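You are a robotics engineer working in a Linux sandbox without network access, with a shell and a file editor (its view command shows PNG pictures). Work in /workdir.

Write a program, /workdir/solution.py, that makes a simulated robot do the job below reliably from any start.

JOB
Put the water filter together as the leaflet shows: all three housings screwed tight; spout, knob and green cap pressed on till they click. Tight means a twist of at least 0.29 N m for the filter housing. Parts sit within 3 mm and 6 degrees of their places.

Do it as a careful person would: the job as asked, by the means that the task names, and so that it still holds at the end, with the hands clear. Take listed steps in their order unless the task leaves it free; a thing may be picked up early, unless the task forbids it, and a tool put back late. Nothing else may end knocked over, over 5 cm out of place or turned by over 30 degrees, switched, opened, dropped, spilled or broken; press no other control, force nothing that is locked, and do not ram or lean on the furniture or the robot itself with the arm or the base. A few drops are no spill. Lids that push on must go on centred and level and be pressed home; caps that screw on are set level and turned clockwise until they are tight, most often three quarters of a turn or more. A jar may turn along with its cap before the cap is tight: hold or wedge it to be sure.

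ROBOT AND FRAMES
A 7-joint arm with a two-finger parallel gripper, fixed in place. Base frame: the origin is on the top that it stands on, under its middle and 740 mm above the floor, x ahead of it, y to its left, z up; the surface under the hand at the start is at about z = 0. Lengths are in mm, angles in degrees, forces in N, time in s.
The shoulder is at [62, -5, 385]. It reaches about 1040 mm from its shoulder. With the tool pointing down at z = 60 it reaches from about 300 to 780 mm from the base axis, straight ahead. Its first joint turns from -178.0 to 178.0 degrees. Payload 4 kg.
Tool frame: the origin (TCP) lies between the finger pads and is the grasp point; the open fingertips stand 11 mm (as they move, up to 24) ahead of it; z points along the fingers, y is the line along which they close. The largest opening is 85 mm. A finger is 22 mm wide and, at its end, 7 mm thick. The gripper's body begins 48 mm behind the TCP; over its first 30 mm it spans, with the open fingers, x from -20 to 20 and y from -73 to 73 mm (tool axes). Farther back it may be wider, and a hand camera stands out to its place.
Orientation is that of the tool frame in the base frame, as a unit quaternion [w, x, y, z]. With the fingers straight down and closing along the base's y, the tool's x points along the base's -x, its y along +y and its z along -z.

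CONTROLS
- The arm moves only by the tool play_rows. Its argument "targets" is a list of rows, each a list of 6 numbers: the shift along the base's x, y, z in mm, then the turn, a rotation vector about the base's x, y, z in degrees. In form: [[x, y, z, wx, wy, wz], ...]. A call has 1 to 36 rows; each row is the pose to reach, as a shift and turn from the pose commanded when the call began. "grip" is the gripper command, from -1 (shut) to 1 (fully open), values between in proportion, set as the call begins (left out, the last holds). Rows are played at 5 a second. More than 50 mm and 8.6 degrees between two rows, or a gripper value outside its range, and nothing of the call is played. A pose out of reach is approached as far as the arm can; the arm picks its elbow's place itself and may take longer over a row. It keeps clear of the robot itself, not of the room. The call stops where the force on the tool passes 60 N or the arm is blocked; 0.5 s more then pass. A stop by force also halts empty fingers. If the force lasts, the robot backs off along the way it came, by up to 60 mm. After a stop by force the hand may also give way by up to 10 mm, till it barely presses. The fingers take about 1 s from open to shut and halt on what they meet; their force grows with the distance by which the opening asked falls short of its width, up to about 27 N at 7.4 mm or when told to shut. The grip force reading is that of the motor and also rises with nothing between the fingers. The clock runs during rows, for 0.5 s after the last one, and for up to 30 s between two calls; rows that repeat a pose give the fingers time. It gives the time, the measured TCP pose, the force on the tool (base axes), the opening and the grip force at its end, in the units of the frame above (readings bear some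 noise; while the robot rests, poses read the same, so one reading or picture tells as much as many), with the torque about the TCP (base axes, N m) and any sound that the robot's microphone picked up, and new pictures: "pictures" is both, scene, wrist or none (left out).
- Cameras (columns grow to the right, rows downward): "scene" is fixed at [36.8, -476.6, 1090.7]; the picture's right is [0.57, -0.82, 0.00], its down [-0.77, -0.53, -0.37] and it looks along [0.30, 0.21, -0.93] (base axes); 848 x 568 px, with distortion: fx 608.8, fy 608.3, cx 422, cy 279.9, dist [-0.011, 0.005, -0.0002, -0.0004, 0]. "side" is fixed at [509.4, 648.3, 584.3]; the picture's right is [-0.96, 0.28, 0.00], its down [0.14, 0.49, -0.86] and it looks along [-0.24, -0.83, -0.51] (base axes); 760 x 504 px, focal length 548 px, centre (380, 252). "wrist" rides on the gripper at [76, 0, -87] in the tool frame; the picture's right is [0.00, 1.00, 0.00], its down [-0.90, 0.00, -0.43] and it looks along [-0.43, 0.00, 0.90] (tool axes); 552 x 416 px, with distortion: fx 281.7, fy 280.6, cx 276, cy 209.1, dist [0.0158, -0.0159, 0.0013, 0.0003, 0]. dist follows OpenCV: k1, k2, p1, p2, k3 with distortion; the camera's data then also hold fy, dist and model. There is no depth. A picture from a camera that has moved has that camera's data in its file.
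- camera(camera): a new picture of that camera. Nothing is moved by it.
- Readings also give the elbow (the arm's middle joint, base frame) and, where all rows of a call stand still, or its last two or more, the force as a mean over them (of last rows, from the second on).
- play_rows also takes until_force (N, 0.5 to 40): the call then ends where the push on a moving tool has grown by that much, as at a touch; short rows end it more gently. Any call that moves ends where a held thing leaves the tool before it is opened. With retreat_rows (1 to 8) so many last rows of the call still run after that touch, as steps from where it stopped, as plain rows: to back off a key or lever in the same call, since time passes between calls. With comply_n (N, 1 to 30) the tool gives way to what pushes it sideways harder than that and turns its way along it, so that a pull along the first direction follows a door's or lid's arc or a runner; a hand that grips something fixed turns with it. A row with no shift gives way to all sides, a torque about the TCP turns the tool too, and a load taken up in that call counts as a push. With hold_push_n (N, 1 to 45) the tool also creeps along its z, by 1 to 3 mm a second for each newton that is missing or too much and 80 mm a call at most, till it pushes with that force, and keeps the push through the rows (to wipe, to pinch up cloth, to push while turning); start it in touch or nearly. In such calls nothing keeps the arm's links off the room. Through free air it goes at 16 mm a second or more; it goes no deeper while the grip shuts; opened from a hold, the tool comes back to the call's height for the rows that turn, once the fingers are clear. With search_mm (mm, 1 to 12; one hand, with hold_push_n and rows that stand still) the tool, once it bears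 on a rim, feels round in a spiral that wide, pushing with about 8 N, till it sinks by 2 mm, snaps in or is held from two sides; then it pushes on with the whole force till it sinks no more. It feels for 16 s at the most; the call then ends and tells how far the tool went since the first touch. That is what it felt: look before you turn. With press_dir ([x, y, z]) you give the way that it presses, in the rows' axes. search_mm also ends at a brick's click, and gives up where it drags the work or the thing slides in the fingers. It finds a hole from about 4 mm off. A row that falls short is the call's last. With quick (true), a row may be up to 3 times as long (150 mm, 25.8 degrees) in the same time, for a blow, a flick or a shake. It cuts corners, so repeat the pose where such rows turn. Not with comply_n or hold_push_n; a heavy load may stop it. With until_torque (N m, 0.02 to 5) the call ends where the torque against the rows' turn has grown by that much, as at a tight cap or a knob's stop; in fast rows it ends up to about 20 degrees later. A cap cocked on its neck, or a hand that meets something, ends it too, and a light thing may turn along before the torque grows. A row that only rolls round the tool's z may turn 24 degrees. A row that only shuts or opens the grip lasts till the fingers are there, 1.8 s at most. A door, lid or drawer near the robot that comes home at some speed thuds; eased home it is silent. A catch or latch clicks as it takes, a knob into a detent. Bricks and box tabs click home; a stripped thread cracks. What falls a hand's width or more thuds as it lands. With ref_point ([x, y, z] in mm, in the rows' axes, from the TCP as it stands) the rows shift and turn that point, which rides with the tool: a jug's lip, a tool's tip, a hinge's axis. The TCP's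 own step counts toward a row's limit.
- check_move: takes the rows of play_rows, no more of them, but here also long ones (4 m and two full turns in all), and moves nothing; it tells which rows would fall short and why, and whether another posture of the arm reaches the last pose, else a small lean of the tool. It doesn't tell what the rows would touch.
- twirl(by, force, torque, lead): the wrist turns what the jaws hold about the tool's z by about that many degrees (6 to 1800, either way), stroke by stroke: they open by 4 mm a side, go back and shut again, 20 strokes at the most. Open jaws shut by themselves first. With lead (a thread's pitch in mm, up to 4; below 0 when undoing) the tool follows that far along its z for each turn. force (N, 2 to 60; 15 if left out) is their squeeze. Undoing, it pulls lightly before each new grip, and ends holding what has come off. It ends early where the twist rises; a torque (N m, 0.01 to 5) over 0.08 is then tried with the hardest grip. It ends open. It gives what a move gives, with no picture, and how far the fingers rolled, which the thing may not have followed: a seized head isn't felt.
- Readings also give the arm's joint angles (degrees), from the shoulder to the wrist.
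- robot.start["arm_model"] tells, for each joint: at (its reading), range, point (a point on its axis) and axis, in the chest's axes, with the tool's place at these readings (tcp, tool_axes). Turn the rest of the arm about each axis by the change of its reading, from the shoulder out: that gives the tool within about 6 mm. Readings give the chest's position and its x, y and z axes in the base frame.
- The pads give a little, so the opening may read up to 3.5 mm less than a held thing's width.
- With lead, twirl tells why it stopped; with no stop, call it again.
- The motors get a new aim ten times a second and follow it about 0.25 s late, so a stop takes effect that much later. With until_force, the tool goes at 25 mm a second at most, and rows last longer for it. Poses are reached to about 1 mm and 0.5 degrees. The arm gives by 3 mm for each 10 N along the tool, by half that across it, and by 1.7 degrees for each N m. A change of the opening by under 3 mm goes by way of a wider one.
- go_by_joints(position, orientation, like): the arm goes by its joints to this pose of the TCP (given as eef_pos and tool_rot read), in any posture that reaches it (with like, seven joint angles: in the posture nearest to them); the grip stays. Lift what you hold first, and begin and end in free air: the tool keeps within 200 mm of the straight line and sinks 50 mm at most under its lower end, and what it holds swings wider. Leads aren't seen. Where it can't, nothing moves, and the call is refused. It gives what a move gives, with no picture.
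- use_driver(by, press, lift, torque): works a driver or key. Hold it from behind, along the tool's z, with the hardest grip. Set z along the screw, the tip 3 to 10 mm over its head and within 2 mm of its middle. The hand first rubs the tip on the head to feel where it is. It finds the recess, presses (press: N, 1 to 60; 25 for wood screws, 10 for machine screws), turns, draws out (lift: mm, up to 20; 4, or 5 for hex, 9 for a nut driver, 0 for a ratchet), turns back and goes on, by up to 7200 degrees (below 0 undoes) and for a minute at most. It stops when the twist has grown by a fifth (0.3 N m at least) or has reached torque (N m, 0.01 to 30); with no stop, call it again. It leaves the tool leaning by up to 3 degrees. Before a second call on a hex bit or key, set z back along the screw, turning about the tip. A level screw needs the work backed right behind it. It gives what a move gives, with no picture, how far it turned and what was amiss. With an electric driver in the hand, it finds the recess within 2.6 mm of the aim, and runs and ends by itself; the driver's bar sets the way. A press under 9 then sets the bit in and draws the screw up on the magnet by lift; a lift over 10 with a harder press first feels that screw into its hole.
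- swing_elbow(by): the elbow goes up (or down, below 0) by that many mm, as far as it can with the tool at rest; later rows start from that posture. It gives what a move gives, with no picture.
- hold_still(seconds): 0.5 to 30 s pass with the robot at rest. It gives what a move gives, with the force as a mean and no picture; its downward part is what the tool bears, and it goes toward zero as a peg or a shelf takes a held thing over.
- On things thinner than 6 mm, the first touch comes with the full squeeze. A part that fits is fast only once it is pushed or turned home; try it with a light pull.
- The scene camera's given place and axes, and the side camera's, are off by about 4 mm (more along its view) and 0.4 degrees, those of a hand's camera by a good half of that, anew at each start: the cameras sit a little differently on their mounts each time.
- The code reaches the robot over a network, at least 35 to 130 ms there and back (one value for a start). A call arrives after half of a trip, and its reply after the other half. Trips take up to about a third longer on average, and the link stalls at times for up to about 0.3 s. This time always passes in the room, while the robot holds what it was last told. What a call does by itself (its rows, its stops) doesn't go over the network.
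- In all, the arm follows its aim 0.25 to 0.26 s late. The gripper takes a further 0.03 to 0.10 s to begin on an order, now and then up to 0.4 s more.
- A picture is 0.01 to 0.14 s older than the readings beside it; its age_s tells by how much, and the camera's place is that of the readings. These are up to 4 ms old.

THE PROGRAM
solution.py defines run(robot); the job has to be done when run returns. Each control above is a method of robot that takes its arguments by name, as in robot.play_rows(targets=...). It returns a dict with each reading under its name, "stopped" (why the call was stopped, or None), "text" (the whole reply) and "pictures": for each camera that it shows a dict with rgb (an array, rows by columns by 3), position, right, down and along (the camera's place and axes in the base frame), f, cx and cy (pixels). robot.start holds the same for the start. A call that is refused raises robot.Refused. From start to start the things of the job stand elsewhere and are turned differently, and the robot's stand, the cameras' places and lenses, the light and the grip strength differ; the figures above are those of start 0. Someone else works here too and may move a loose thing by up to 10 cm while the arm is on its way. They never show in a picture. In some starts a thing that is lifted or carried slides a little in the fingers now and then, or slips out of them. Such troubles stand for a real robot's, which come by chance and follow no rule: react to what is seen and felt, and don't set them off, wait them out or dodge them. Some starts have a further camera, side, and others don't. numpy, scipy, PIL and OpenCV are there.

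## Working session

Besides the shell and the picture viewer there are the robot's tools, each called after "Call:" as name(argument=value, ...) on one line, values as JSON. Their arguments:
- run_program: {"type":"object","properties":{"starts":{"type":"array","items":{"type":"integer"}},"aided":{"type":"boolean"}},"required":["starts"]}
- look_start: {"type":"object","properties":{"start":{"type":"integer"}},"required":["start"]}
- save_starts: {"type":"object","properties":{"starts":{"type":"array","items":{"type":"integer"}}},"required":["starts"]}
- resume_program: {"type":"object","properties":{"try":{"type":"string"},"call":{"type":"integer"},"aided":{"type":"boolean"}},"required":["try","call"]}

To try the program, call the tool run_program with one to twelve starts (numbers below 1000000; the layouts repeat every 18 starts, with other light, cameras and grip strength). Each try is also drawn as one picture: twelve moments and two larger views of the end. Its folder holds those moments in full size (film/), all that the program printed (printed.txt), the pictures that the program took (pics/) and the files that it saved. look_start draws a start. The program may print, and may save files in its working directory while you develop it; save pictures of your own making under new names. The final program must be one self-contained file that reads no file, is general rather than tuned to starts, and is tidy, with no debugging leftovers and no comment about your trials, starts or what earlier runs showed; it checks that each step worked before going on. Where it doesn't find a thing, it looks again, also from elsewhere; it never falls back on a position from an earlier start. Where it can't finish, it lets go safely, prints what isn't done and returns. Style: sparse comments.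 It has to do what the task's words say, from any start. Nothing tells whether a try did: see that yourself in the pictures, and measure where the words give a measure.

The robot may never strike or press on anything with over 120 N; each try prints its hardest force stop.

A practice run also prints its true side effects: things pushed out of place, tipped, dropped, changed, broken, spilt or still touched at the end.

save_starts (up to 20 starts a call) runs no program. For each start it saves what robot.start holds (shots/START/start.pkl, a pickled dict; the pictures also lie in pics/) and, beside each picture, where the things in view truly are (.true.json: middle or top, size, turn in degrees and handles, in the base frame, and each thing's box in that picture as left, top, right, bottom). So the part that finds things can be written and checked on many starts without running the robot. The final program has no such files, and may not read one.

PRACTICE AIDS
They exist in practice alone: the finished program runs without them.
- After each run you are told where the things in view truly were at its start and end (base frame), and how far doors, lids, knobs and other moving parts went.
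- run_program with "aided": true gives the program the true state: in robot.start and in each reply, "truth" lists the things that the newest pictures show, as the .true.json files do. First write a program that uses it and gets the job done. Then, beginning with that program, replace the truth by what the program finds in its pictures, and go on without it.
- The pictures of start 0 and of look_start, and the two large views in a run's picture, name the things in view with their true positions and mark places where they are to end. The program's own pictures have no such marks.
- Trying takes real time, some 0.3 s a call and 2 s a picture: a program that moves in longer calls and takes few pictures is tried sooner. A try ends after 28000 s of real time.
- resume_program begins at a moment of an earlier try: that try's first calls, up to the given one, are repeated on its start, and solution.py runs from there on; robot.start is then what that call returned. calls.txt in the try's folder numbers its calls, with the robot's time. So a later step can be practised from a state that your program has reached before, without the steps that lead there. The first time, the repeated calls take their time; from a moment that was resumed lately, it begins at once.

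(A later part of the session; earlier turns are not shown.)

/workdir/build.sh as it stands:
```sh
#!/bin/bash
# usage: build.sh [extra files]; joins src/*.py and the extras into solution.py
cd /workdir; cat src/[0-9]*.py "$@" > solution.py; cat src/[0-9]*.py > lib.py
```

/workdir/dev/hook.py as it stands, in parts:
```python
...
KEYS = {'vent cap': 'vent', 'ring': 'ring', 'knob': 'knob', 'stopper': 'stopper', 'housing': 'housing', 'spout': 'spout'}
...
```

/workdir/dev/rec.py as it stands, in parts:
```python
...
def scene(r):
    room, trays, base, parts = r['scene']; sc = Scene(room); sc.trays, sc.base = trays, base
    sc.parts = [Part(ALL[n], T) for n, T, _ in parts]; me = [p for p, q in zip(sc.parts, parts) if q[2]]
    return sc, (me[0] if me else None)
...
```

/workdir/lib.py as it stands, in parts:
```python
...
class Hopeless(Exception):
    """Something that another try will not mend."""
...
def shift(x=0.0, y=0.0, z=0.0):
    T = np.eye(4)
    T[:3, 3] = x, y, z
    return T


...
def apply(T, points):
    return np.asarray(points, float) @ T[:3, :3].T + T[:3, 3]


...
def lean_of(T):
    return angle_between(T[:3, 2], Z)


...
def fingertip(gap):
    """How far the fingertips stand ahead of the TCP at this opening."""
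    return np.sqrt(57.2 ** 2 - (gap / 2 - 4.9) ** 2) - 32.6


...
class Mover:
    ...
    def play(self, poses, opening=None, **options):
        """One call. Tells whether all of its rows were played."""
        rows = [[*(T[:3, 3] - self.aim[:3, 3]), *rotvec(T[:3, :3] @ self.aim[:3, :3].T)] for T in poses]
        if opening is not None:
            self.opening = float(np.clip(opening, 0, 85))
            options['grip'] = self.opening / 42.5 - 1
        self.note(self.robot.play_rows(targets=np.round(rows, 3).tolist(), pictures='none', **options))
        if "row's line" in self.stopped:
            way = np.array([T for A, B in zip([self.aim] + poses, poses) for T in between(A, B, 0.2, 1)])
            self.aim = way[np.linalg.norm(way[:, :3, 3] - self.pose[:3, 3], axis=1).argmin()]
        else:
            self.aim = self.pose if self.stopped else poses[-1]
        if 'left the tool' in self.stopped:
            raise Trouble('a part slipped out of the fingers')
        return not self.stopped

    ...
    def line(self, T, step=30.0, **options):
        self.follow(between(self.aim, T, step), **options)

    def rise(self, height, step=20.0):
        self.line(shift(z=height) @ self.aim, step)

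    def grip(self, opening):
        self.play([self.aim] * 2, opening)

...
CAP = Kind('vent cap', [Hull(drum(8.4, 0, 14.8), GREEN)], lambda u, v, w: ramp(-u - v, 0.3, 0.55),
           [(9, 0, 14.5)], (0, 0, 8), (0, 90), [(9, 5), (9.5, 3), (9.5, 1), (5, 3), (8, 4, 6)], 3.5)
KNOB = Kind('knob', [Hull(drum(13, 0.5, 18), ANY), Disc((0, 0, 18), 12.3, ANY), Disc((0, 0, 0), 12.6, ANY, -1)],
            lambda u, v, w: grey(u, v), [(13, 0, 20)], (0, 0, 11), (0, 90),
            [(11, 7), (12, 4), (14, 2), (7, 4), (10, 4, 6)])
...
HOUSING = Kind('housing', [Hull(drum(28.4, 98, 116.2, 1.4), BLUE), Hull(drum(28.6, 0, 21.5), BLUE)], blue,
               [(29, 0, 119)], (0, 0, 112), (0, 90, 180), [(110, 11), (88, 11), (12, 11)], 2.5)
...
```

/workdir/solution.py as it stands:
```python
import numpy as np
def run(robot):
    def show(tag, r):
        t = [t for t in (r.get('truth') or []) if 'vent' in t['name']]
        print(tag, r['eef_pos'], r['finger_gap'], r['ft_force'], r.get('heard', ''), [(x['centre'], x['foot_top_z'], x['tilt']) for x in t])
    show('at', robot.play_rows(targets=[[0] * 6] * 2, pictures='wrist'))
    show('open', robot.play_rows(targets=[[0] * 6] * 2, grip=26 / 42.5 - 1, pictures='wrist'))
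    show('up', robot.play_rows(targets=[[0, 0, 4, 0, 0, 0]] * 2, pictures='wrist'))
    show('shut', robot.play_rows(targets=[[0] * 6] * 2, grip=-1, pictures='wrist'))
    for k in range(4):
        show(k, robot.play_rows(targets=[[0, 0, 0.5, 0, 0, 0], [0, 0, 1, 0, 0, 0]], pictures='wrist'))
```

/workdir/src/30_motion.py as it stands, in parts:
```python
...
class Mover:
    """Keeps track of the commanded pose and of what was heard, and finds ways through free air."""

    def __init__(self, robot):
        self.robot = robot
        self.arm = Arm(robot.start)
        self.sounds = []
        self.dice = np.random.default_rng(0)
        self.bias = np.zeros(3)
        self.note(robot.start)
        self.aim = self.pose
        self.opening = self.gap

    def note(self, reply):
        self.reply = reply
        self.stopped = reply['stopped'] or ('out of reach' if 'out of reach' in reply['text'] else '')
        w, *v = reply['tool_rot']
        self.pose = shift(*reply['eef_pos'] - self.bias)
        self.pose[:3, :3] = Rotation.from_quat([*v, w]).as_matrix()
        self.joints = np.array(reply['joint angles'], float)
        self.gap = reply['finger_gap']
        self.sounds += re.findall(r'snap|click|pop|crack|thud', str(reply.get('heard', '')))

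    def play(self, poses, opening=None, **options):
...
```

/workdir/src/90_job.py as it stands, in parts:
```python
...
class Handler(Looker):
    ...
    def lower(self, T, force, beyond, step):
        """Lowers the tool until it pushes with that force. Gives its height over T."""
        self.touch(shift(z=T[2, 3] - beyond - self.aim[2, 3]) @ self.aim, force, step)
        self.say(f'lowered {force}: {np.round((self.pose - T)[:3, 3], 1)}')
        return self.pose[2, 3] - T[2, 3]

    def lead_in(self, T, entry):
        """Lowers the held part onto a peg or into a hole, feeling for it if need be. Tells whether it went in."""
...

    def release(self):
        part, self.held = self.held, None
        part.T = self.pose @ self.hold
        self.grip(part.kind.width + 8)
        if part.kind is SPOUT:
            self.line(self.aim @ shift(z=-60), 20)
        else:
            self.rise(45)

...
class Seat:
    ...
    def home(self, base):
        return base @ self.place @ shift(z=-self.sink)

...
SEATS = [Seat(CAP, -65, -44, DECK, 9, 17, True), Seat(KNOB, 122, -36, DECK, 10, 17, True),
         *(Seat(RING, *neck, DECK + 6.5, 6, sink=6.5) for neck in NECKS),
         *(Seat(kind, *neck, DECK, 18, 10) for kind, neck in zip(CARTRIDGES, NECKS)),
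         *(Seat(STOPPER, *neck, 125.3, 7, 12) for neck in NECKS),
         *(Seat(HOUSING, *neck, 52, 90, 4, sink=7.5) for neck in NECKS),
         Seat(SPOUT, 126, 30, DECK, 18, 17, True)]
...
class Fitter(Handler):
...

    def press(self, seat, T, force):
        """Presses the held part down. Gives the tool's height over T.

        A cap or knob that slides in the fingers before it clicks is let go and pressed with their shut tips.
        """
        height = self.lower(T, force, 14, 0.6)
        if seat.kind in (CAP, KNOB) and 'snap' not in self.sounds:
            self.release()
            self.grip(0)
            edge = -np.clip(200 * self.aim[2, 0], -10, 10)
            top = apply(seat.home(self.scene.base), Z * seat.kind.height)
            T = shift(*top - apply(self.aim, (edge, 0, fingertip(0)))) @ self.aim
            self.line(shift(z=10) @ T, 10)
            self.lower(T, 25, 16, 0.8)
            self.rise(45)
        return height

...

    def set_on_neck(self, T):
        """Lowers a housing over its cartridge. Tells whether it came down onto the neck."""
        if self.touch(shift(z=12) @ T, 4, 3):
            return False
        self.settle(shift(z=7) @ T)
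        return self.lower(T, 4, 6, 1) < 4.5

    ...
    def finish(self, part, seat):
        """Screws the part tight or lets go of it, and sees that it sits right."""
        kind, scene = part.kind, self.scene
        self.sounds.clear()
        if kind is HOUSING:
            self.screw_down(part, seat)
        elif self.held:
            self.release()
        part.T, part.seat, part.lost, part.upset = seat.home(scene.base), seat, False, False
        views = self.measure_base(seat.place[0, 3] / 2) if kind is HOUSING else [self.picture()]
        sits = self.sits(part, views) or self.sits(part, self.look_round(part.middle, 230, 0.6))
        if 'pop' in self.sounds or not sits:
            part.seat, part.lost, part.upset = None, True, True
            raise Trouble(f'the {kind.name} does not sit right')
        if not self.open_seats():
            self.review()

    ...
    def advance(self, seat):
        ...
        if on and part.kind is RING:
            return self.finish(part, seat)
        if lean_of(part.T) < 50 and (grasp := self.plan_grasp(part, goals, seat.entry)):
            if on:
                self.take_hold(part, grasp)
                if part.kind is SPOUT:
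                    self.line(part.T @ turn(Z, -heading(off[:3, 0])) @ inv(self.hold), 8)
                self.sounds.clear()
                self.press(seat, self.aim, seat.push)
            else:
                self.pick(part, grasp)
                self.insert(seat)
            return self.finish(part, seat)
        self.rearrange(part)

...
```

Call:
resume_program(try="037_start3607", call=39, aided=true)

```text
start 3607: the program ran to its end; ended at 134 s after 8 calls; force stops 0; side effects: wf vent is still touched; picture: runs/041_start3607/film.png
truly, at the start (base frame, mm): water filter base middle [327.0, -196.0, 29.0], turned 97.0 degrees; sealing ring middle [219.0, 226.0, 14.0], turned -90.0 degrees; sediment cartridge middle [339.0, 223.0, 50.0], turned 23.0 degrees; cartridge stopper middle [275.0, 215.0, 12.0], turned 93.0 degrees; sealing ring middle [219.0, 145.0, 14.0], turned -90.0 degrees; carbon cartridge middle [417.0, 92.0, 50.0], turned -54.0 degrees; cartridge stopper middle [381.0, 7.0, 9.0], turned -105.0 degrees; sealing ring middle [219.0, 64.0, 14.0], turned -90.0 degrees; mineral cartridge middle [498.0, 60.0, 46.0], turned 170.0 degrees; cartridge stopper middle [363.0, 163.0, 12.0], turned 92.0 degrees; filter housing middle [116.0, -341.0, 60.0], turned 164.0 degrees; filter housing middle [249.0, -598.0, 64.0], turned 9.0 degrees; filter housing middle [238.0, -470.0, 64.0], turned -48.0 degrees; filter spout middle [305.0, -505.0, 74.0], turned -90.0 degrees; flow knob middle [100.0, -513.0, 10.0], turned 112.0 degrees; vent cap middle [262.0, -679.0, 7.0], turned 173.0 degrees
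truly, at the end (base frame, mm): water filter base middle [327.0, -196.0, 29.0], turned 97.0 degrees; sealing ring middle [219.0, 226.0, 14.0], turned -90.0 degrees; sediment cartridge middle [339.0, 223.0, 50.0], turned 23.0 degrees; cartridge stopper middle [275.0, 215.0, 12.0], turned 93.0 degrees; sealing ring middle [219.0, 145.0, 14.0], turned -90.0 degrees; carbon cartridge middle [417.0, 92.0, 50.0], turned -54.0 degrees; cartridge stopper middle [381.0, 7.0, 9.0], turned -105.0 degrees; sealing ring middle [219.0, 64.0, 14.0], turned -90.0 degrees; mineral cartridge middle [498.0, 60.0, 46.0], turned 170.0 degrees; cartridge stopper middle [363.0, 163.0, 12.0], turned 92.0 degrees; filter housing middle [116.0, -341.0, 60.0], turned 164.0 degrees; filter housing middle [249.0, -598.0, 64.0], turned 9.0 degrees; filter housing middle [238.0, -470.0, 64.0], turned -48.0 degrees; filter spout middle [305.0, -505.0, 74.0], turned -90.0 degrees; flow knob middle [100.0, -513.0, 10.0], turned 112.0 degrees; vent cap middle [388.0, -254.0, 53.0], turned -75.0 degrees
at [387.8, -253.8, 65.2] 17.6 [0.2, -0.8, 2.9]  [([388.0, -254.0, 48.0], [41.0, 56.0], 0)]
open [387.0, -253.1, 64.2] 25.9 [0.3, 1.0, 0.2] snap [([388.0, -254.0, 49.0], [41.0, 56.0], 0)]
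up [386.9, -253.1, 68.5] 25.9 [0.0, -0.3, 1.0]  [([388.0, -254.0, 49.0], [41.0, 56.0], 0)]
shut [387.7, -253.2, 67.8] 17.5 [2.1, 0.2, 1.3]  [([388.0, -254.0, 49.0], [41.0, 56.0], 0)]
0 [387.5, -253.5, 69.2] 17.5 [-0.4, -0.3, -0.8] pop [([387.0, -254.0, 50.0], [43.0, 57.0], 0)]
1 [387.2, -253.3, 70.3] 17.5 [-0.2, 0.3, 0.4]  [([387.0, -254.0, 51.0], [44.0, 58.0], 0)]
2 [387.5, -253.6, 71.2] 17.5 [0.0, -0.9, -0.2]  [([387.0, -254.0, 52.0], [45.0, 59.0], 0)]
3 [387.6, -253.8, 72.4] 17.5 [-1.3, 0.0, -0.5]  [([388.0, -254.0, 53.0], [46.0, 61.0], 0)]
```

```bash
cd /workdir && python3 - <<'E'
from dev.ed import sub, cut
cut('src/90_job.py','    def press(self, seat, T, force):','    def set_on_neck(','''    def press(self, seat, T):
        """Presses the held part down, and tells whether it went home.

        A cap or knob would slide in the fingers, so it is let go and pressed with their shut tips.
        """
        if seat.kind not in (CAP, KNOB) or 'snap' in self.sounds:
            height = self.lower(T, seat.push, 14, 0.6)
            return 'snap' in self.sounds if seat.clicks else -5 < height < 0.55 * seat.entry
        self.release(20)
        self.grip(0)
        edge = -np.clip(200 * self.aim[2, 0], -10, 10)
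        top = apply(seat.home(self.scene.base), Z * seat.kind.height)
        T = shift(*top - apply(self.aim, (edge, 0, fingertip(0)))) @ self.aim
        self.line(shift(z=8) @ T, 10)
        self.lower(T, 22, 16, 0.8)
        self.rise(45)
        return 'snap' in self.sounds

    def press_on(self, seat, T):
        """Leads the held part in and presses it home. Tells whether that worked."""
        self.sounds.clear()
        return self.lead_in(T, seat.entry) and self.press(seat, T)

''')
sub('src/90_job.py','''                self.press(seat, self.aim, seat.push)
''','''                self.press(seat, self.aim)
''')
sub('src/90_job.py','    def release(self):','    def release(self, height=45):')
sub('src/90_job.py','''            self.line(self.aim @ shift(z=-60), 20)
        else:
            self.rise(45)''','''            self.line(self.aim @ shift(z=-60), 20)
        else:
            self.rise(height)''')
E
cat > dev/two.py <<'E'

class Test(Dev):
    """cap and knob only, then a pull at each"""
    def advance(s, seat):
        if seat is SEATS[2]: raise Hopeless('test over')
        super().advance(seat)
    def finish(s, part, seat):
        super().finish(part, seat)
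        t = [t for t in s.robot.truth if KEYS[part.kind.name] in t['name']]
        print('DONE', part.kind.name, 'tilt', round(180 - lean_of(s.aim)), [(x['centre'], x['tilt']) for x in t])
E
./build.sh dev/hook.py dev/two.py && python3 -m py_compile solution.py
```

```text
(no output)
```

Call:
run_program(starts=[3607,7203,5406,7202,3617,3616], aided=true)

```text
start 3607: the program ran to its end; ended at 203 s after 79 calls; force stops 0; side effects: none; picture: runs/042_start3607/film.png
truly, at the start (base frame, mm): water filter base middle [327.0, -196.0, 29.0], turned 97.0 degrees; sealing ring middle [219.0, 226.0, 14.0], turned -90.0 degrees; sediment cartridge middle [339.0, 223.0, 50.0], turned 23.0 degrees; cartridge stopper middle [275.0, 215.0, 12.0], turned 93.0 degrees; sealing ring middle [219.0, 145.0, 14.0], turned -90.0 degrees; carbon cartridge middle [417.0, 92.0, 50.0], turned -54.0 degrees; cartridge stopper middle [381.0, 7.0, 9.0], turned -105.0 degrees; sealing ring middle [219.0, 64.0, 14.0], turned -90.0 degrees; mineral cartridge middle [498.0, 60.0, 46.0], turned 170.0 degrees; cartridge stopper middle [363.0, 163.0, 12.0], turned 92.0 degrees; filter housing middle [116.0, -341.0, 60.0], turned 164.0 degrees; filter housing middle [249.0, -598.0, 64.0], turned 9.0 degrees; filter housing middle [238.0, -470.0, 64.0], turned -48.0 degrees; filter spout middle [305.0, -505.0, 74.0], turned -90.0 degrees; flow knob middle [100.0, -513.0, 10.0], turned 112.0 degrees; vent cap middle [262.0, -679.0, 7.0], turned 173.0 degrees
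truly, at the end (base frame, mm): water filter base middle [327.0, -196.0, 29.0], turned 97.0 degrees; sealing ring middle [219.0, 226.0, 14.0], turned -90.0 degrees; sediment cartridge middle [339.0, 223.0, 50.0], turned 23.0 degrees; cartridge stopper middle [275.0, 215.0, 12.0], turned 93.0 degrees; sealing ring middle [219.0, 145.0, 14.0], turned -90.0 degrees; carbon cartridge middle [417.0, 92.0, 50.0], turned -54.0 degrees; cartridge stopper middle [381.0, 7.0, 9.0], turned -105.0 degrees; sealing ring middle [219.0, 64.0, 14.0], turned -90.0 degrees; mineral cartridge middle [498.0, 60.0, 46.0], turned 170.0 degrees; cartridge stopper middle [363.0, 163.0, 12.0], turned 92.0 degrees; filter housing middle [116.0, -341.0, 60.0], turned 164.0 degrees; filter housing middle [249.0, -598.0, 64.0], turned 9.0 degrees; filter housing middle [238.0, -470.0, 64.0], turned -48.0 degrees; filter spout middle [305.0, -505.0, 74.0], turned -90.0 degrees; flow knob middle [358.0, -69.0, 51.0], turned 164.0 degrees; vent cap middle [388.0, -254.0, 49.0], turned -71.0 degrees
Giving up, as test over. Not fitted: ring, ring, ring, sediment cartridge, carbon cartridge, mineral cartridge, stopper, stopper, stopper, housing, housing, housing, spout 79 calls; 0 troubles

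start 7203: the program ran to its end; ended at 223 s after 98 calls; force stops 0; side effects: none; picture: runs/042_start7203/film.png
truly, at the start (base frame, mm): water filter base middle [309.0, -108.0, 29.0], turned -137.0 degrees; sealing ring middle [562.0, 252.0, 14.0], turned -135.0 degrees; sediment cartridge middle [517.0, -120.0, 46.0], turned 165.0 degrees; cartridge stopper middle [442.0, 367.0, 8.0], turned 74.0 degrees; sealing ring middle [505.0, 195.0, 14.0], turned -135.0 degrees; carbon cartridge middle [560.0, 18.0, 50.0], turned -121.0 degrees; cartridge stopper middle [796.0, -25.0, 8.0], turned 113.0 degrees; sealing ring middle [448.0, 137.0, 14.0], turned -135.0 degrees; mineral cartridge middle [684.0, -72.0, 46.0], turned 125.0 degrees; cartridge stopper middle [665.0, 148.0, 12.0], turned -100.0 degrees; filter housing middle [12.0, -240.0, 64.0], turned 105.0 degrees; filter housing middle [-35.0, -471.0, 60.0], turned 98.0 degrees; filter housing middle [225.0, -550.0, 60.0], turned -83.0 degrees; filter spout middle [94.0, -303.0, 74.0], turned -133.0 degrees; flow knob middle [150.0, -237.0, 14.0], turned 53.0 degrees; vent cap middle [102.0, -354.0, 11.0], turned -90.0 degrees
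truly, at the end (base frame, mm): water filter base middle [309.0, -108.0, 29.0], turned -137.0 degrees; sealing ring middle [562.0, 252.0, 14.0], turned -135.0 degrees; sediment cartridge middle [517.0, -120.0, 46.0], turned 165.0 degrees; cartridge stopper middle [442.0, 367.0, 8.0], turned 74.0 degrees; sealing ring middle [505.0, 195.0, 14.0], turned -135.0 degrees; carbon cartridge middle [560.0, 18.0, 50.0], turned -121.0 degrees; cartridge stopper middle [796.0, -25.0, 8.0], turned 113.0 degrees; sealing ring middle [448.0, 137.0, 14.0], turned -135.0 degrees; mineral cartridge middle [684.0, -72.0, 46.0], turned 125.0 degrees; cartridge stopper middle [665.0, 148.0, 12.0], turned -100.0 degrees; filter housing middle [12.0, -240.0, 64.0], turned 105.0 degrees; filter housing middle [-35.0, -471.0, 60.0], turned 98.0 degrees; filter housing middle [225.0, -550.0, 60.0], turned -83.0 degrees; filter spout middle [94.0, -303.0, 74.0], turned -133.0 degrees; flow knob middle [188.0, -158.0, 51.0], turned 34.0 degrees; vent cap middle [320.0, -25.0, 47.0], turned -87.0 degrees
Giving up, as test over. Not fitted: ring, ring, ring, sediment cartridge, carbon cartridge, mineral cartridge, stopper, stopper, stopper, housing, housing, housing, spout 97 calls; 0 troubles

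start 5406: the program ran to its end; ended at 191 s after 81 calls; force stops 0; side effects: none; picture: runs/042_start5406/film.png
truly, at the start (base frame, mm): water filter base middle [277.0, 265.0, 29.0], turned 90.0 degrees; sealing ring middle [219.0, 676.0, 14.0], turned -90.0 degrees; sediment cartridge middle [390.0, 519.0, 50.0], turned -171.0 degrees; cartridge stopper middle [534.0, 634.0, 8.0], turned 105.0 degrees; sealing ring middle [219.0, 595.0, 14.0], turned -90.0 degrees; carbon cartridge middle [426.0, 281.0, 46.0], turned 163.0 degrees; cartridge stopper middle [375.0, 628.0, 12.0], turned 34.0 degrees; sealing ring middle [219.0, 514.0, 14.0], turned -90.0 degrees; mineral cartridge middle [13.0, 666.0, 46.0], turned 7.0 degrees; cartridge stopper middle [434.0, 578.0, 12.0], turned -71.0 degrees; filter housing middle [411.0, -25.0, 64.0], turned -171.0 degrees; filter housing middle [223.0, -172.0, 64.0], turned -102.0 degrees; filter housing middle [263.0, -255.0, 60.0], turned -11.0 degrees; filter spout middle [321.0, -79.0, 74.0], turned -88.0 degrees; flow knob middle [399.0, 81.0, 10.0], turned 175.0 degrees; vent cap middle [431.0, -132.0, 11.0], turned 44.0 degrees
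truly, at the end (base frame, mm): water filter base middle [277.0, 265.0, 29.0], turned 90.0 degrees; sealing ring middle [219.0, 676.0, 14.0], turned -90.0 degrees; sediment cartridge middle [390.0, 519.0, 50.0], turned -171.0 degrees; cartridge stopper middle [534.0, 634.0, 8.0], turned 105.0 degrees; sealing ring middle [219.0, 595.0, 14.0], turned -90.0 degrees; carbon cartridge middle [426.0, 281.0, 46.0], turned 163.0 degrees; cartridge stopper middle [375.0, 628.0, 12.0], turned 34.0 degrees; sealing ring middle [219.0, 514.0, 14.0], turned -90.0 degrees; mineral cartridge middle [13.0, 666.0, 46.0], turned 7.0 degrees; cartridge stopper middle [434.0, 578.0, 12.0], turned -71.0 degrees; filter housing middle [411.0, -25.0, 64.0], turned -171.0 degrees; filter housing middle [223.0, -172.0, 64.0], turned -102.0 degrees; filter housing middle [263.0, -255.0, 60.0], turned -11.0 degrees; filter spout middle [321.0, -79.0, 74.0], turned -88.0 degrees; flow knob middle [324.0, 387.0, 51.0], turned -116.0 degrees; vent cap middle [330.0, 200.0, 47.0], turned 113.0 degrees
Giving up, as test over. Not fitted: ring, ring, ring, sediment cartridge, carbon cartridge, mineral cartridge, stopper, stopper, stopper, housing, housing, housing, spout 81 calls; 0 troubles

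start 7202: the program ran to its end; ended at 218 s after 84 calls; force stops 0; side effects: none; picture: runs/042_start7202/film.png
truly, at the start (base frame, mm): water filter base middle [323.0, 131.0, 29.0], turned -96.0 degrees; sealing ring middle [219.0, 576.0, 14.0], turned -90.0 degrees; sediment cartridge middle [519.0, 492.0, 46.0], turned -57.0 degrees; cartridge stopper middle [540.0, 420.0, 8.0], turned -16.0 degrees; sealing ring middle [219.0, 495.0, 14.0], turned -90.0 degrees; carbon cartridge middle [404.0, 501.0, 50.0], turned -132.0 degrees; cartridge stopper middle [455.0, 215.0, 8.0], turned 155.0 degrees; sealing ring middle [219.0, 414.0, 14.0], turned -90.0 degrees; mineral cartridge middle [406.0, 589.0, 50.0], turned 123.0 degrees; cartridge stopper middle [70.0, 609.0, 8.0], turned -160.0 degrees; filter housing middle [372.0, -178.0, 64.0], turned 8.0 degrees; filter housing middle [540.0, -117.0, 60.0], turned -126.0 degrees; filter housing middle [383.0, -98.0, 64.0], turned -91.0 degrees; filter spout middle [305.0, -155.0, 74.0], turned -90.0 degrees; flow knob middle [257.0, -175.0, 14.0], turned -123.0 degrees; vent cap middle [252.0, -231.0, 11.0], turned -125.0 degrees
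truly, at the end (base frame, mm): water filter base middle [322.0, 131.0, 29.0], turned -95.0 degrees; sealing ring middle [219.0, 576.0, 14.0], turned -90.0 degrees; sediment cartridge middle [519.0, 492.0, 46.0], turned -57.0 degrees; cartridge stopper middle [540.0, 420.0, 8.0], turned -16.0 degrees; sealing ring middle [219.0, 495.0, 14.0], turned -90.0 degrees; carbon cartridge middle [404.0, 501.0, 50.0], turned -132.0 degrees; cartridge stopper middle [455.0, 215.0, 8.0], turned 155.0 degrees; sealing ring middle [219.0, 414.0, 14.0], turned -90.0 degrees; mineral cartridge middle [406.0, 589.0, 50.0], turned 123.0 degrees; cartridge stopper middle [70.0, 609.0, 8.0], turned -160.0 degrees; filter housing middle [372.0, -178.0, 64.0], turned 8.0 degrees; filter housing middle [540.0, -117.0, 60.0], turned -126.0 degrees; filter housing middle [383.0, -98.0, 64.0], turned -91.0 degrees; filter spout middle [305.0, -155.0, 74.0], turned -90.0 degrees; flow knob middle [265.0, 14.0, 51.0], turned 45.0 degrees; vent cap middle [275.0, 201.0, 47.0], turned -9.0 degrees
Giving up, as test over. Not fitted: ring, ring, ring, sediment cartridge, carbon cartridge, mineral cartridge, stopper, stopper, stopper, housing, housing, housing, spout 84 calls; 0 troubles

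start 3617: the program ran to its end; ended at 255 s after 104 calls; force stops 0; side effects: none; picture: runs/042_start3617/film.png
truly, at the start (base frame, mm): water filter base middle [282.0, -106.0, 29.0], turned -79.0 degrees; sealing ring middle [169.0, 326.0, 14.0], turned -90.0 degrees; sediment cartridge middle [351.0, 142.0, 50.0], turned 24.0 degrees; cartridge stopper middle [236.0, 277.0, 12.0], turned -117.0 degrees; sealing ring middle [169.0, 245.0, 14.0], turned -90.0 degrees; carbon cartridge middle [369.0, 303.0, 50.0], turned -7.0 degrees; cartridge stopper middle [472.0, 180.0, 8.0], turned 26.0 degrees; sealing ring middle [169.0, 164.0, 14.0], turned -90.0 degrees; mineral cartridge middle [61.0, 343.0, 46.0], turned 7.0 degrees; cartridge stopper middle [233.0, 329.0, 12.0], turned 31.0 degrees; filter housing middle [357.0, -380.0, 64.0], turned 19.0 degrees; filter housing middle [183.0, -619.0, 60.0], turned 152.0 degrees; filter housing middle [568.0, -368.0, 60.0], turned -178.0 degrees; filter spout middle [255.0, -405.0, 74.0], turned -90.0 degrees; flow knob middle [173.0, -353.0, 14.0], turned 92.0 degrees; vent cap middle [308.0, -487.0, 11.0], turned -88.0 degrees
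truly, at the end (base frame, mm): water filter base middle [325.0, -104.0, 29.0], turned -83.0 degrees; sealing ring middle [169.0, 326.0, 14.0], turned -90.0 degrees; sediment cartridge middle [351.0, 142.0, 50.0], turned 24.0 degrees; cartridge stopper middle [236.0, 277.0, 12.0], turned -117.0 degrees; sealing ring middle [169.0, 245.0, 14.0], turned -90.0 degrees; carbon cartridge middle [369.0, 303.0, 50.0], turned -7.0 degrees; cartridge stopper middle [472.0, 180.0, 8.0], turned 26.0 degrees; sealing ring middle [169.0, 164.0, 14.0], turned -90.0 degrees; mineral cartridge middle [61.0, 343.0, 46.0], turned 7.0 degrees; cartridge stopper middle [233.0, 329.0, 12.0], turned 31.0 degrees; filter housing middle [357.0, -380.0, 64.0], turned 19.0 degrees; filter housing middle [183.0, -619.0, 60.0], turned 152.0 degrees; filter housing middle [568.0, -368.0, 60.0], turned -178.0 degrees; filter spout middle [255.0, -405.0, 74.0], turned -90.0 degrees; flow knob middle [296.0, -231.0, 51.0], turned 139.0 degrees; vent cap middle [264.0, -47.0, 47.0], turned -59.0 degrees
Giving up, as test over. Not fitted: ring, ring, ring, sediment cartridge, carbon cartridge, mineral cartridge, stopper, stopper, stopper, housing, housing, housing, spout 103 calls; 0 troubles

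start 3616: the program ran to its end; ended at 188 s after 77 calls; force stops 0; side effects: none; picture: runs/042_start3616/film.png
truly, at the start (base frame, mm): water filter base middle [508.0, 12.0, 29.0], turned -142.0 degrees; sealing ring middle [704.0, 393.0, 14.0], turned -135.0 degrees; sediment cartridge middle [875.0, 162.0, 46.0], turned -176.0 degrees; cartridge stopper middle [653.0, 229.0, 12.0], turned 0.0 degrees; sealing ring middle [646.0, 336.0, 14.0], turned -135.0 degrees; carbon cartridge middle [726.0, 289.0, 50.0], turned 21.0 degrees; cartridge stopper middle [606.0, 485.0, 8.0], turned 95.0 degrees; sealing ring middle [589.0, 279.0, 14.0], turned -135.0 degrees; mineral cartridge middle [804.0, 217.0, 50.0], turned -60.0 degrees; cartridge stopper middle [371.0, 210.0, 8.0], turned 118.0 degrees; filter housing middle [378.0, -224.0, 64.0], turned -135.0 degrees; filter housing middle [410.0, -471.0, 60.0], turned -140.0 degrees; filter housing middle [77.0, -307.0, 60.0], turned 111.0 degrees; filter spout middle [247.0, -184.0, 74.0], turned -135.0 degrees; flow knob middle [337.0, -153.0, 14.0], turned 165.0 degrees; vent cap middle [380.0, 84.0, 7.0], turned 43.0 degrees
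truly, at the end (base frame, mm): water filter base middle [507.0, 12.0, 29.0], turned -143.0 degrees; sealing ring middle [704.0, 393.0, 14.0], turned -135.0 degrees; sediment cartridge middle [875.0, 162.0, 46.0], turned -176.0 degrees; cartridge stopper middle [653.0, 229.0, 12.0], turned 0.0 degrees; sealing ring middle [646.0, 336.0, 14.0], turned -135.0 degrees; carbon cartridge middle [726.0, 289.0, 50.0], turned 21.0 degrees; cartridge stopper middle [606.0, 485.0, 8.0], turned 95.0 degrees; sealing ring middle [589.0, 279.0, 14.0], turned -135.0 degrees; mineral cartridge middle [804.0, 217.0, 50.0], turned -60.0 degrees; cartridge stopper middle [371.0, 210.0, 8.0], turned 118.0 degrees; filter housing middle [378.0, -224.0, 64.0], turned -135.0 degrees; filter housing middle [410.0, -471.0, 60.0], turned -140.0 degrees; filter housing middle [77.0, -307.0, 60.0], turned 111.0 degrees; filter spout middle [247.0, -184.0, 74.0], turned -135.0 degrees; flow knob middle [383.0, -26.0, 51.0], turned -157.0 degrees; vent cap middle [527.0, 94.0, 47.0], turned 20.0 degrees
Giving up, as test over. Not fitted: ring, ring, ring, sediment cartridge, carbon cartridge, mineral cartridge, stopper, stopper, stopper, housing, housing, housing, spout 77 calls; 0 troubles
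```

```bash
cd /workdir && for d in runs/042_start*; do echo "== ${d: -4}"; grep "lowered\|felt\|snap\|pop\|DONE\|Trying\|seated" $d/log.txt | sed -E 's/ +/ /g; s/stopped in row[^;]*;.*(got|one)//; s/gap [0-9.]+//; s/ [0-9]+ [0-9.]+ lowered/ low/; s/seated .* p \[ ?([^ ]+ +[^ ]+ +[^ ]+).*err/ p \1 err/; s/play_rows//; s/F \[[^]]*\]//; s/stop//; s/ +/ /g' | tr '\n' ' ' | sed 's/)\] /)]\n/g'; done
```

```text
== 3607
 low 3: [-0.2 -0.4 1. ]   ~ 43 None snap  low 22: [ 0.4 -0. 0.6]   p -0.1 0.2 0.7 err [-0.4 1.1 -1.1] true tilt 0 DONE vent cap tilt 0 [([388.0, -254.0, 49.0], 0)]
 ~ 72 snap  low 3: [ 0.3 -0.3 1.4]   low 17: [ 0.7 -0.1 -4. ]   p -0.4 0. 1.1 err [0.2 0.6 0.1] true tilt 0 DONE knob tilt 0 [([358.0, -69.0, 51.0], 0)]
== 3616
 low 3: [0.1 0.1 1.2]   ~ 40 snap  low 22: [ 0.5 -0.1 -0.5]   p -0. -0.4 -0.3 err [-0.5 1.2 -0. ] true tilt 0 DONE vent cap tilt 0 [([527.0, 94.0, 47.0], 0)]
 ~ 70 snap  low 3: [0. 0.2 0.7]   low 17: [0. 0.2 0.7]   p -0.3 -0.1 1.6 err [0.4 1. 0.6] true tilt 0 DONE knob tilt 0 [([383.0, -26.0, 51.0], 0)]
== 3617
 low 3: [-0.2 -0.9 0.9]   ~ 67 snap  low 22: [ 0.2 0.2 -0.1]   p 0.1 -0.2 0. err [1. 0.3 0.3] true tilt 0 DONE vent cap tilt 15 [([264.0, -47.0, 47.0], 0)]
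 ~ 95 snap  low 3: [-0.2 -0.3 0.1]   low 17: [-0.1 -0.3 0. ]   p 0.1 -0.1 1.2 err [1.4 0. 0.2] true tilt 0 DONE knob tilt 0 [([296.0, -231.0, 51.0], 0)]
== 5406
 low 3: [0.5 0.6 7.2]   ~ 41 snap  41 109.5 felt: [-0.3 0.4 0.1]   ~ 42 pop  low 17: [-0.4 0.3 -4.1]   ~ 43 None snap  p -0.1 0.3 -0. err [-0. -0.6 0.2] true tilt 0 DONE vent cap tilt 0 [([330.0, 200.0, 47.0], 0)]
 low 3: [-0.2 0.5 1.4]   ~ 76 snap  low 22: [ 0.2 -0.2 0.4]   p -0.1 0.5 1.7 err [-1. -0.5 0.7] true tilt 0 DONE knob tilt 7 [([324.0, 387.0, 51.0], 0)]
== 7202
 low 3: [0.1 0.6 7.1]   ~ 43 snap  43 135.8 felt: [0.4 0.6 0.3]   low 17: [0.5 0.5 0.3]   p -0.4 0.2 -0.4 err [ 0.8 -0.9 -0.1] true tilt 0 DONE vent cap tilt 7 [([275.0, 201.0, 47.0], 0)]
 low 3: [-0.6 -0.1 9.2]   ~ 76 snap  76 207.4 felt: [0.3 0.5 1.6]   low 17: [0.6 0.4 1.3]   p -0.2 0.7 1.1 err [ 1.4 -1.1 0.1] true tilt 0 DONE knob tilt 23 [([265.0, 14.0, 51.0], 0)]
== 7203
 low 3: [ 0.5 -0.3 0.8]   ~ 56 snap  low 22: [ 1.1 -0.6 0. ]   p -0.2 0. 0.1 err [-0.1 0.8 0.4] true tilt 0 DONE vent cap tilt 22 [([320.0, -25.0, 47.0], 0)]
 low 3: [-0.3 -0.6 8.3]   ~ 89 snap  89 210.4 felt: [ 0.3 -0.4 0.3]   low 17: [ 0.3 -0.3 0.3]   p 0.1 0.3 1.6 err [0.4 0.1 0.6] true tilt 0 DONE knob tilt 15 [([188.0, -158.0, 51.0], 0)]
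```

```bash
cd /workdir && awk '/^VENT CAP/,/^KNOB/' runs/042_start3607/log.txt | cut -c1-170; sed -n 37,47p runs/042_start3607/calls.txt | tr '\n' ';'; cat > solution.py <<'E'
import numpy as np
def run(robot):
    def show(tag, r):
        t = [t for t in (r.get('truth') or []) if 'vent' in t['name']]
        print(tag, r['eef_pos'], r['finger_gap'], r['ft_force'], r.get('heard', ''), [(x['centre'][2], x['foot_top_z'], x['tilt']) for x in t])
    show('at', robot.play_rows(targets=[[0] * 6] * 2, pictures='wrist'))
    show('open', robot.play_rows(targets=[[0] * 6] * 2, grip=26 / 42.5 - 1, pictures='wrist'))
    show('wait', robot.play_rows(targets=[[0] * 6] * 10, pictures='wrist'))
    show('up', robot.play_rows(targets=[[0, 0, 20, 0, 0, 0]] * 2, pictures='wrist'))
    show('shut', robot.play_rows(targets=[[0] * 6] * 2, grip=-1, pictures='wrist'))
    show('wait', robot.play_rows(targets=[[0] * 6] * 10, pictures='wrist'))
    show('down', robot.play_rows(targets=[[0, 0, -6, 0, 0, 0]] * 2, pictures='wrist'))
    for k in range(9):
        show(k, robot.play_rows(targets=[[0, 0, -1, 0, 0, 0], [0, 0, -2, 0, 0, 0]], pictures='wrist'))
E
grep -n "lowered 3" runs/042_start3607/log.txt | head -1
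```

```text
VENT CAP 22 66.8
   hover vent cap [27] score 0.98 seen 1.0 p [ 0.7 -0.1  0.   0.   0.   0. ] lean 0  err [0.2 0.8 0.2] true tilt 0
   34 115.4 shut gap 17.8 F [ 0.1  0.  -0.3] 
   held vent cap [39] score 0.73 seen 1.0 p [ 0.3 -0.   0.2  0.   0.   0. ] lean 0 same 0.73 err [ 0.7  1.1 -1. ] true tilt 0
   base base [39] score 0.93 seen 0.4 p [-0.8 -0.2  0.   0.   0.   0. ] lean 0 
   42 133.1 lowered 3: [-0.2 -0.4  1. ] gap 17.8 F [0.1 0.4 0.5] stop
   ~ 43 play_rows None snap
   47 142.9 lowered 22: [ 0.4 -0.   0.6] gap 0.0 F [-0.2  0.5  1.9] stop
   seated vent cap [49] score 0.98 seen 1.0 p [-0.1  0.2  0.7  0.   0.   0. ] lean 0  err [-0.4  1.1 -1.1] true tilt 0
DONE vent cap tilt 0 [([388.0, -254.0, 49.0], 0)]
KNOB 49 144.1
37 122.5 s go_by_joints;38 124.0 s go_by_joints;39 124.0 s camera;40 127.5 s play_rows;41 130.1 s play_rows;42 133.1 s play_rows;43 134.3 s play_rows;44 135.3 s play_rows;45 136.7 s play_rows;46 137.5 s play_rows;47 142.9 s play_rows;7:   42 133.1 lowered 3: [-0.2 -0.4  1. ] gap 17.8 F [0.1 0.4 0.5] stop
```

```bash
cd /workdir && cat > solution.py <<'E'
import numpy as np
def run(robot):
    def go(tag, dz=0, n=2, **k):
        r = robot.play_rows(targets=[[0, 0, dz * (i + 1) / n, 0, 0, 0] for i in range(n)], pictures='wrist', **k)
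        t = [t for t in (r.get('truth') or []) if 'vent' in t['name']]
        print(tag, r['eef_pos'][2], r['finger_gap'], r['ft_force'], r.get('heard', ''), [x['foot_top_z'] for x in t])
        return r.get('heard', '')
    def pull():
        for k in range(14):
            if 'pop' in go('pull', 0.7): break
    go('open', grip=26 / 42.5 - 1); go('wait', n=8); go('shut', grip=-1); pull()
    for k in range(20):
        if 'snap' in go('push', -1.2): break
    go('back', 2); pull()
E
```

```text
(no output)
```

Call:
resume_program(try="042_start3607", call=42, aided=true)

```text
start 3607: the program ran to its end; ended at 157 s after 22 calls; force stops 0; side effects: wf vent is still touched; picture: runs/043_start3607/film.png
truly, at the start (base frame, mm): water filter base middle [327.0, -196.0, 29.0], turned 97.0 degrees; sealing ring middle [219.0, 226.0, 14.0], turned -90.0 degrees; sediment cartridge middle [339.0, 223.0, 50.0], turned 23.0 degrees; cartridge stopper middle [275.0, 215.0, 12.0], turned 93.0 degrees; sealing ring middle [219.0, 145.0, 14.0], turned -90.0 degrees; carbon cartridge middle [417.0, 92.0, 50.0], turned -54.0 degrees; cartridge stopper middle [381.0, 7.0, 9.0], turned -105.0 degrees; sealing ring middle [219.0, 64.0, 14.0], turned -90.0 degrees; mineral cartridge middle [498.0, 60.0, 46.0], turned 170.0 degrees; cartridge stopper middle [363.0, 163.0, 12.0], turned 92.0 degrees; filter housing middle [116.0, -341.0, 60.0], turned 164.0 degrees; filter housing middle [249.0, -598.0, 64.0], turned 9.0 degrees; filter housing middle [238.0, -470.0, 64.0], turned -48.0 degrees; filter spout middle [305.0, -505.0, 74.0], turned -90.0 degrees; flow knob middle [100.0, -513.0, 10.0], turned 112.0 degrees; vent cap middle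 [262.0, -679.0, 7.0], turned 173.0 degrees
truly, at the end (base frame, mm): water filter base middle [327.0, -196.0, 29.0], turned 97.0 degrees; sealing ring middle [219.0, 226.0, 14.0], turned -90.0 degrees; sediment cartridge middle [339.0, 223.0, 50.0], turned 23.0 degrees; cartridge stopper middle [275.0, 215.0, 12.0], turned 93.0 degrees; sealing ring middle [219.0, 145.0, 14.0], turned -90.0 degrees; carbon cartridge middle [417.0, 92.0, 50.0], turned -54.0 degrees; cartridge stopper middle [381.0, 7.0, 9.0], turned -105.0 degrees; sealing ring middle [219.0, 64.0, 14.0], turned -90.0 degrees; mineral cartridge middle [498.0, 60.0, 46.0], turned 170.0 degrees; cartridge stopper middle [363.0, 163.0, 12.0], turned 92.0 degrees; filter housing middle [116.0, -341.0, 60.0], turned 164.0 degrees; filter housing middle [249.0, -598.0, 64.0], turned 9.0 degrees; filter housing middle [238.0, -470.0, 64.0], turned -48.0 degrees; filter spout middle [305.0, -505.0, 74.0], turned -90.0 degrees; flow knob middle [100.0, -513.0, 10.0], turned 112.0 degrees; vent cap middle [388.0, -254.0, 50.0], turned -71.0 degrees
open 69.3 25.4 [0.0, -0.4, 0.0] snap [[41.0, 56.0]]
wait 69.3 25.4 [0.4, -1.3, -0.7]  [[41.0, 56.0]]
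shut 69.3 17.6 [-0.5, 0.9, 0.5]  [[41.0, 56.0]]
pull 69.3 17.6 [1.3, -0.9, -3.2]  [[41.0, 56.0]]
pull 69.3 17.6 [0.4, -0.6, -2.0]  [[41.0, 56.0]]
pull 69.3 17.6 [-0.7, -3.3, -5.9]  [[41.0, 56.0]]
pull 73.0 17.6 [-0.5, 0.3, 0.2] pop [[45.0, 59.0]]
push 71.6 17.6 [-0.9, -0.7, -1.2]  [[43.0, 58.0]]
push 70.2 17.6 [-0.4, -0.2, 0.4]  [[42.0, 57.0]]
push 69.3 17.6 [-0.1, -1.2, 0.8]  [[41.0, 56.0]]
push 69.2 17.6 [-0.6, -1.1, 4.4]  [[41.0, 56.0]]
push 69.1 17.6 [-2.1, -0.6, 6.1]  [[41.0, 56.0]]
push 69.0 17.6 [0.0, 0.4, 8.6]  [[41.0, 56.0]]
push 68.2 17.6 [-1.5, 0.3, 9.1] snap [[40.0, 55.0]]
back 68.2 17.6 [-0.6, -0.3, 6.9]  [[40.0, 55.0]]
pull 68.2 17.6 [-0.6, -0.2, 3.5]  [[40.0, 55.0]]
pull 68.2 17.6 [-1.9, 0.3, 2.0]  [[40.0, 55.0]]
pull 68.2 17.6 [-0.3, -1.3, 0.0]  [[40.0, 55.0]]
pull 68.2 17.6 [-2.0, -2.1, -0.4]  [[40.0, 55.0]]
pull 68.2 17.6 [-0.5, -1.9, -2.8]  [[40.0, 55.0]]
pull 68.2 17.6 [0.2, -0.8, -5.8]  [[40.0, 55.0]]
pull 70.4 17.6 [1.0, 0.2, -0.6] pop [[42.0, 57.0]]
```

```bash
cd /workdir && grep -l " pop" runs/0[23]*/log.txt | wc -l; grep -h -B1 " pop" runs/0[23]*/log.txt | cut -c1-120 | head -12; python3 - <<'E'
from dev.ed import sub, cut
cut('src/90_job.py','    def press(self, seat, T):','    def press_on(','''    def press(self, seat, T):
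        """Presses the held part down, and tells whether it went home."""
        height = self.lower(T, seat.push, 14, 0.6)
        if seat.kind in (CAP, KNOB):
            self.release()
            if self.sound != 'snap':
                self.poke(seat)
        return self.sound == 'snap' if seat.clicks else -5 < height < 0.55 * seat.entry

    def poke(self, seat):
        """Presses on a cap or knob with the shut fingertips, as it may slide in their grip before it clicks."""
        self.grip(0)
        edge = -np.clip(200 * self.aim[2, 0], -10, 10)
        top = apply(seat.home(self.scene.base), Z * seat.kind.height)
        T = shift(*top - apply(self.aim, (edge, 0, fingertip(0)))) @ self.aim
        self.line(shift(z=10) @ T, 10)
        self.lower(T, 22, 16, 0.8)
        self.rise(45)

''')
sub('src/90_job.py','''        self.sounds.clear()
        return self.lead_in''','''        self.sound = None
        return self.lead_in''')
sub('src/90_job.py','''        self.sounds.clear()
        if kind is HOUSING:''','''        self.sound = None
        if kind is HOUSING:''')
sub('src/90_job.py','''                self.sounds.clear()
''','''                self.sound = None
''')
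sub('src/90_job.py',"if 'pop' in self.sounds or not sits:","if self.sound == 'pop' or not sits:")
sub('src/90_job.py','    def release(self, height=45):','    def release(self):')
sub('src/90_job.py','''        else:
            self.rise(height)''','''        else:
            self.rise(45)''')
sub('src/30_motion.py',"        self.sounds = []\n","        self.sound = None\n")
sub('src/30_motion.py',"""        self.sounds += re.findall(r'snap|click|pop|crack|thud', str(reply.get('heard', '')))
""","""        self.sound = [self.sound, *re.findall('snap|pop', str(reply.get('heard', '')))][-1]
""")
sub('src/30_motion.py','Keeps track of the commanded pose and of what was heard, and finds ways through free air.','Keeps track of the commanded pose and of the last sound of a catch, and finds ways through free air.')
E
grep -n "sounds" src/*.py dev/hook.py; ./build.sh dev/hook.py && python3 -m py_compile solution.py; grep -h "heard\|snap.*snap\|snap.*pop\|pop.*snap" runs/*/log.txt | cut -c1-200 | tail -3
```

```text
0
```

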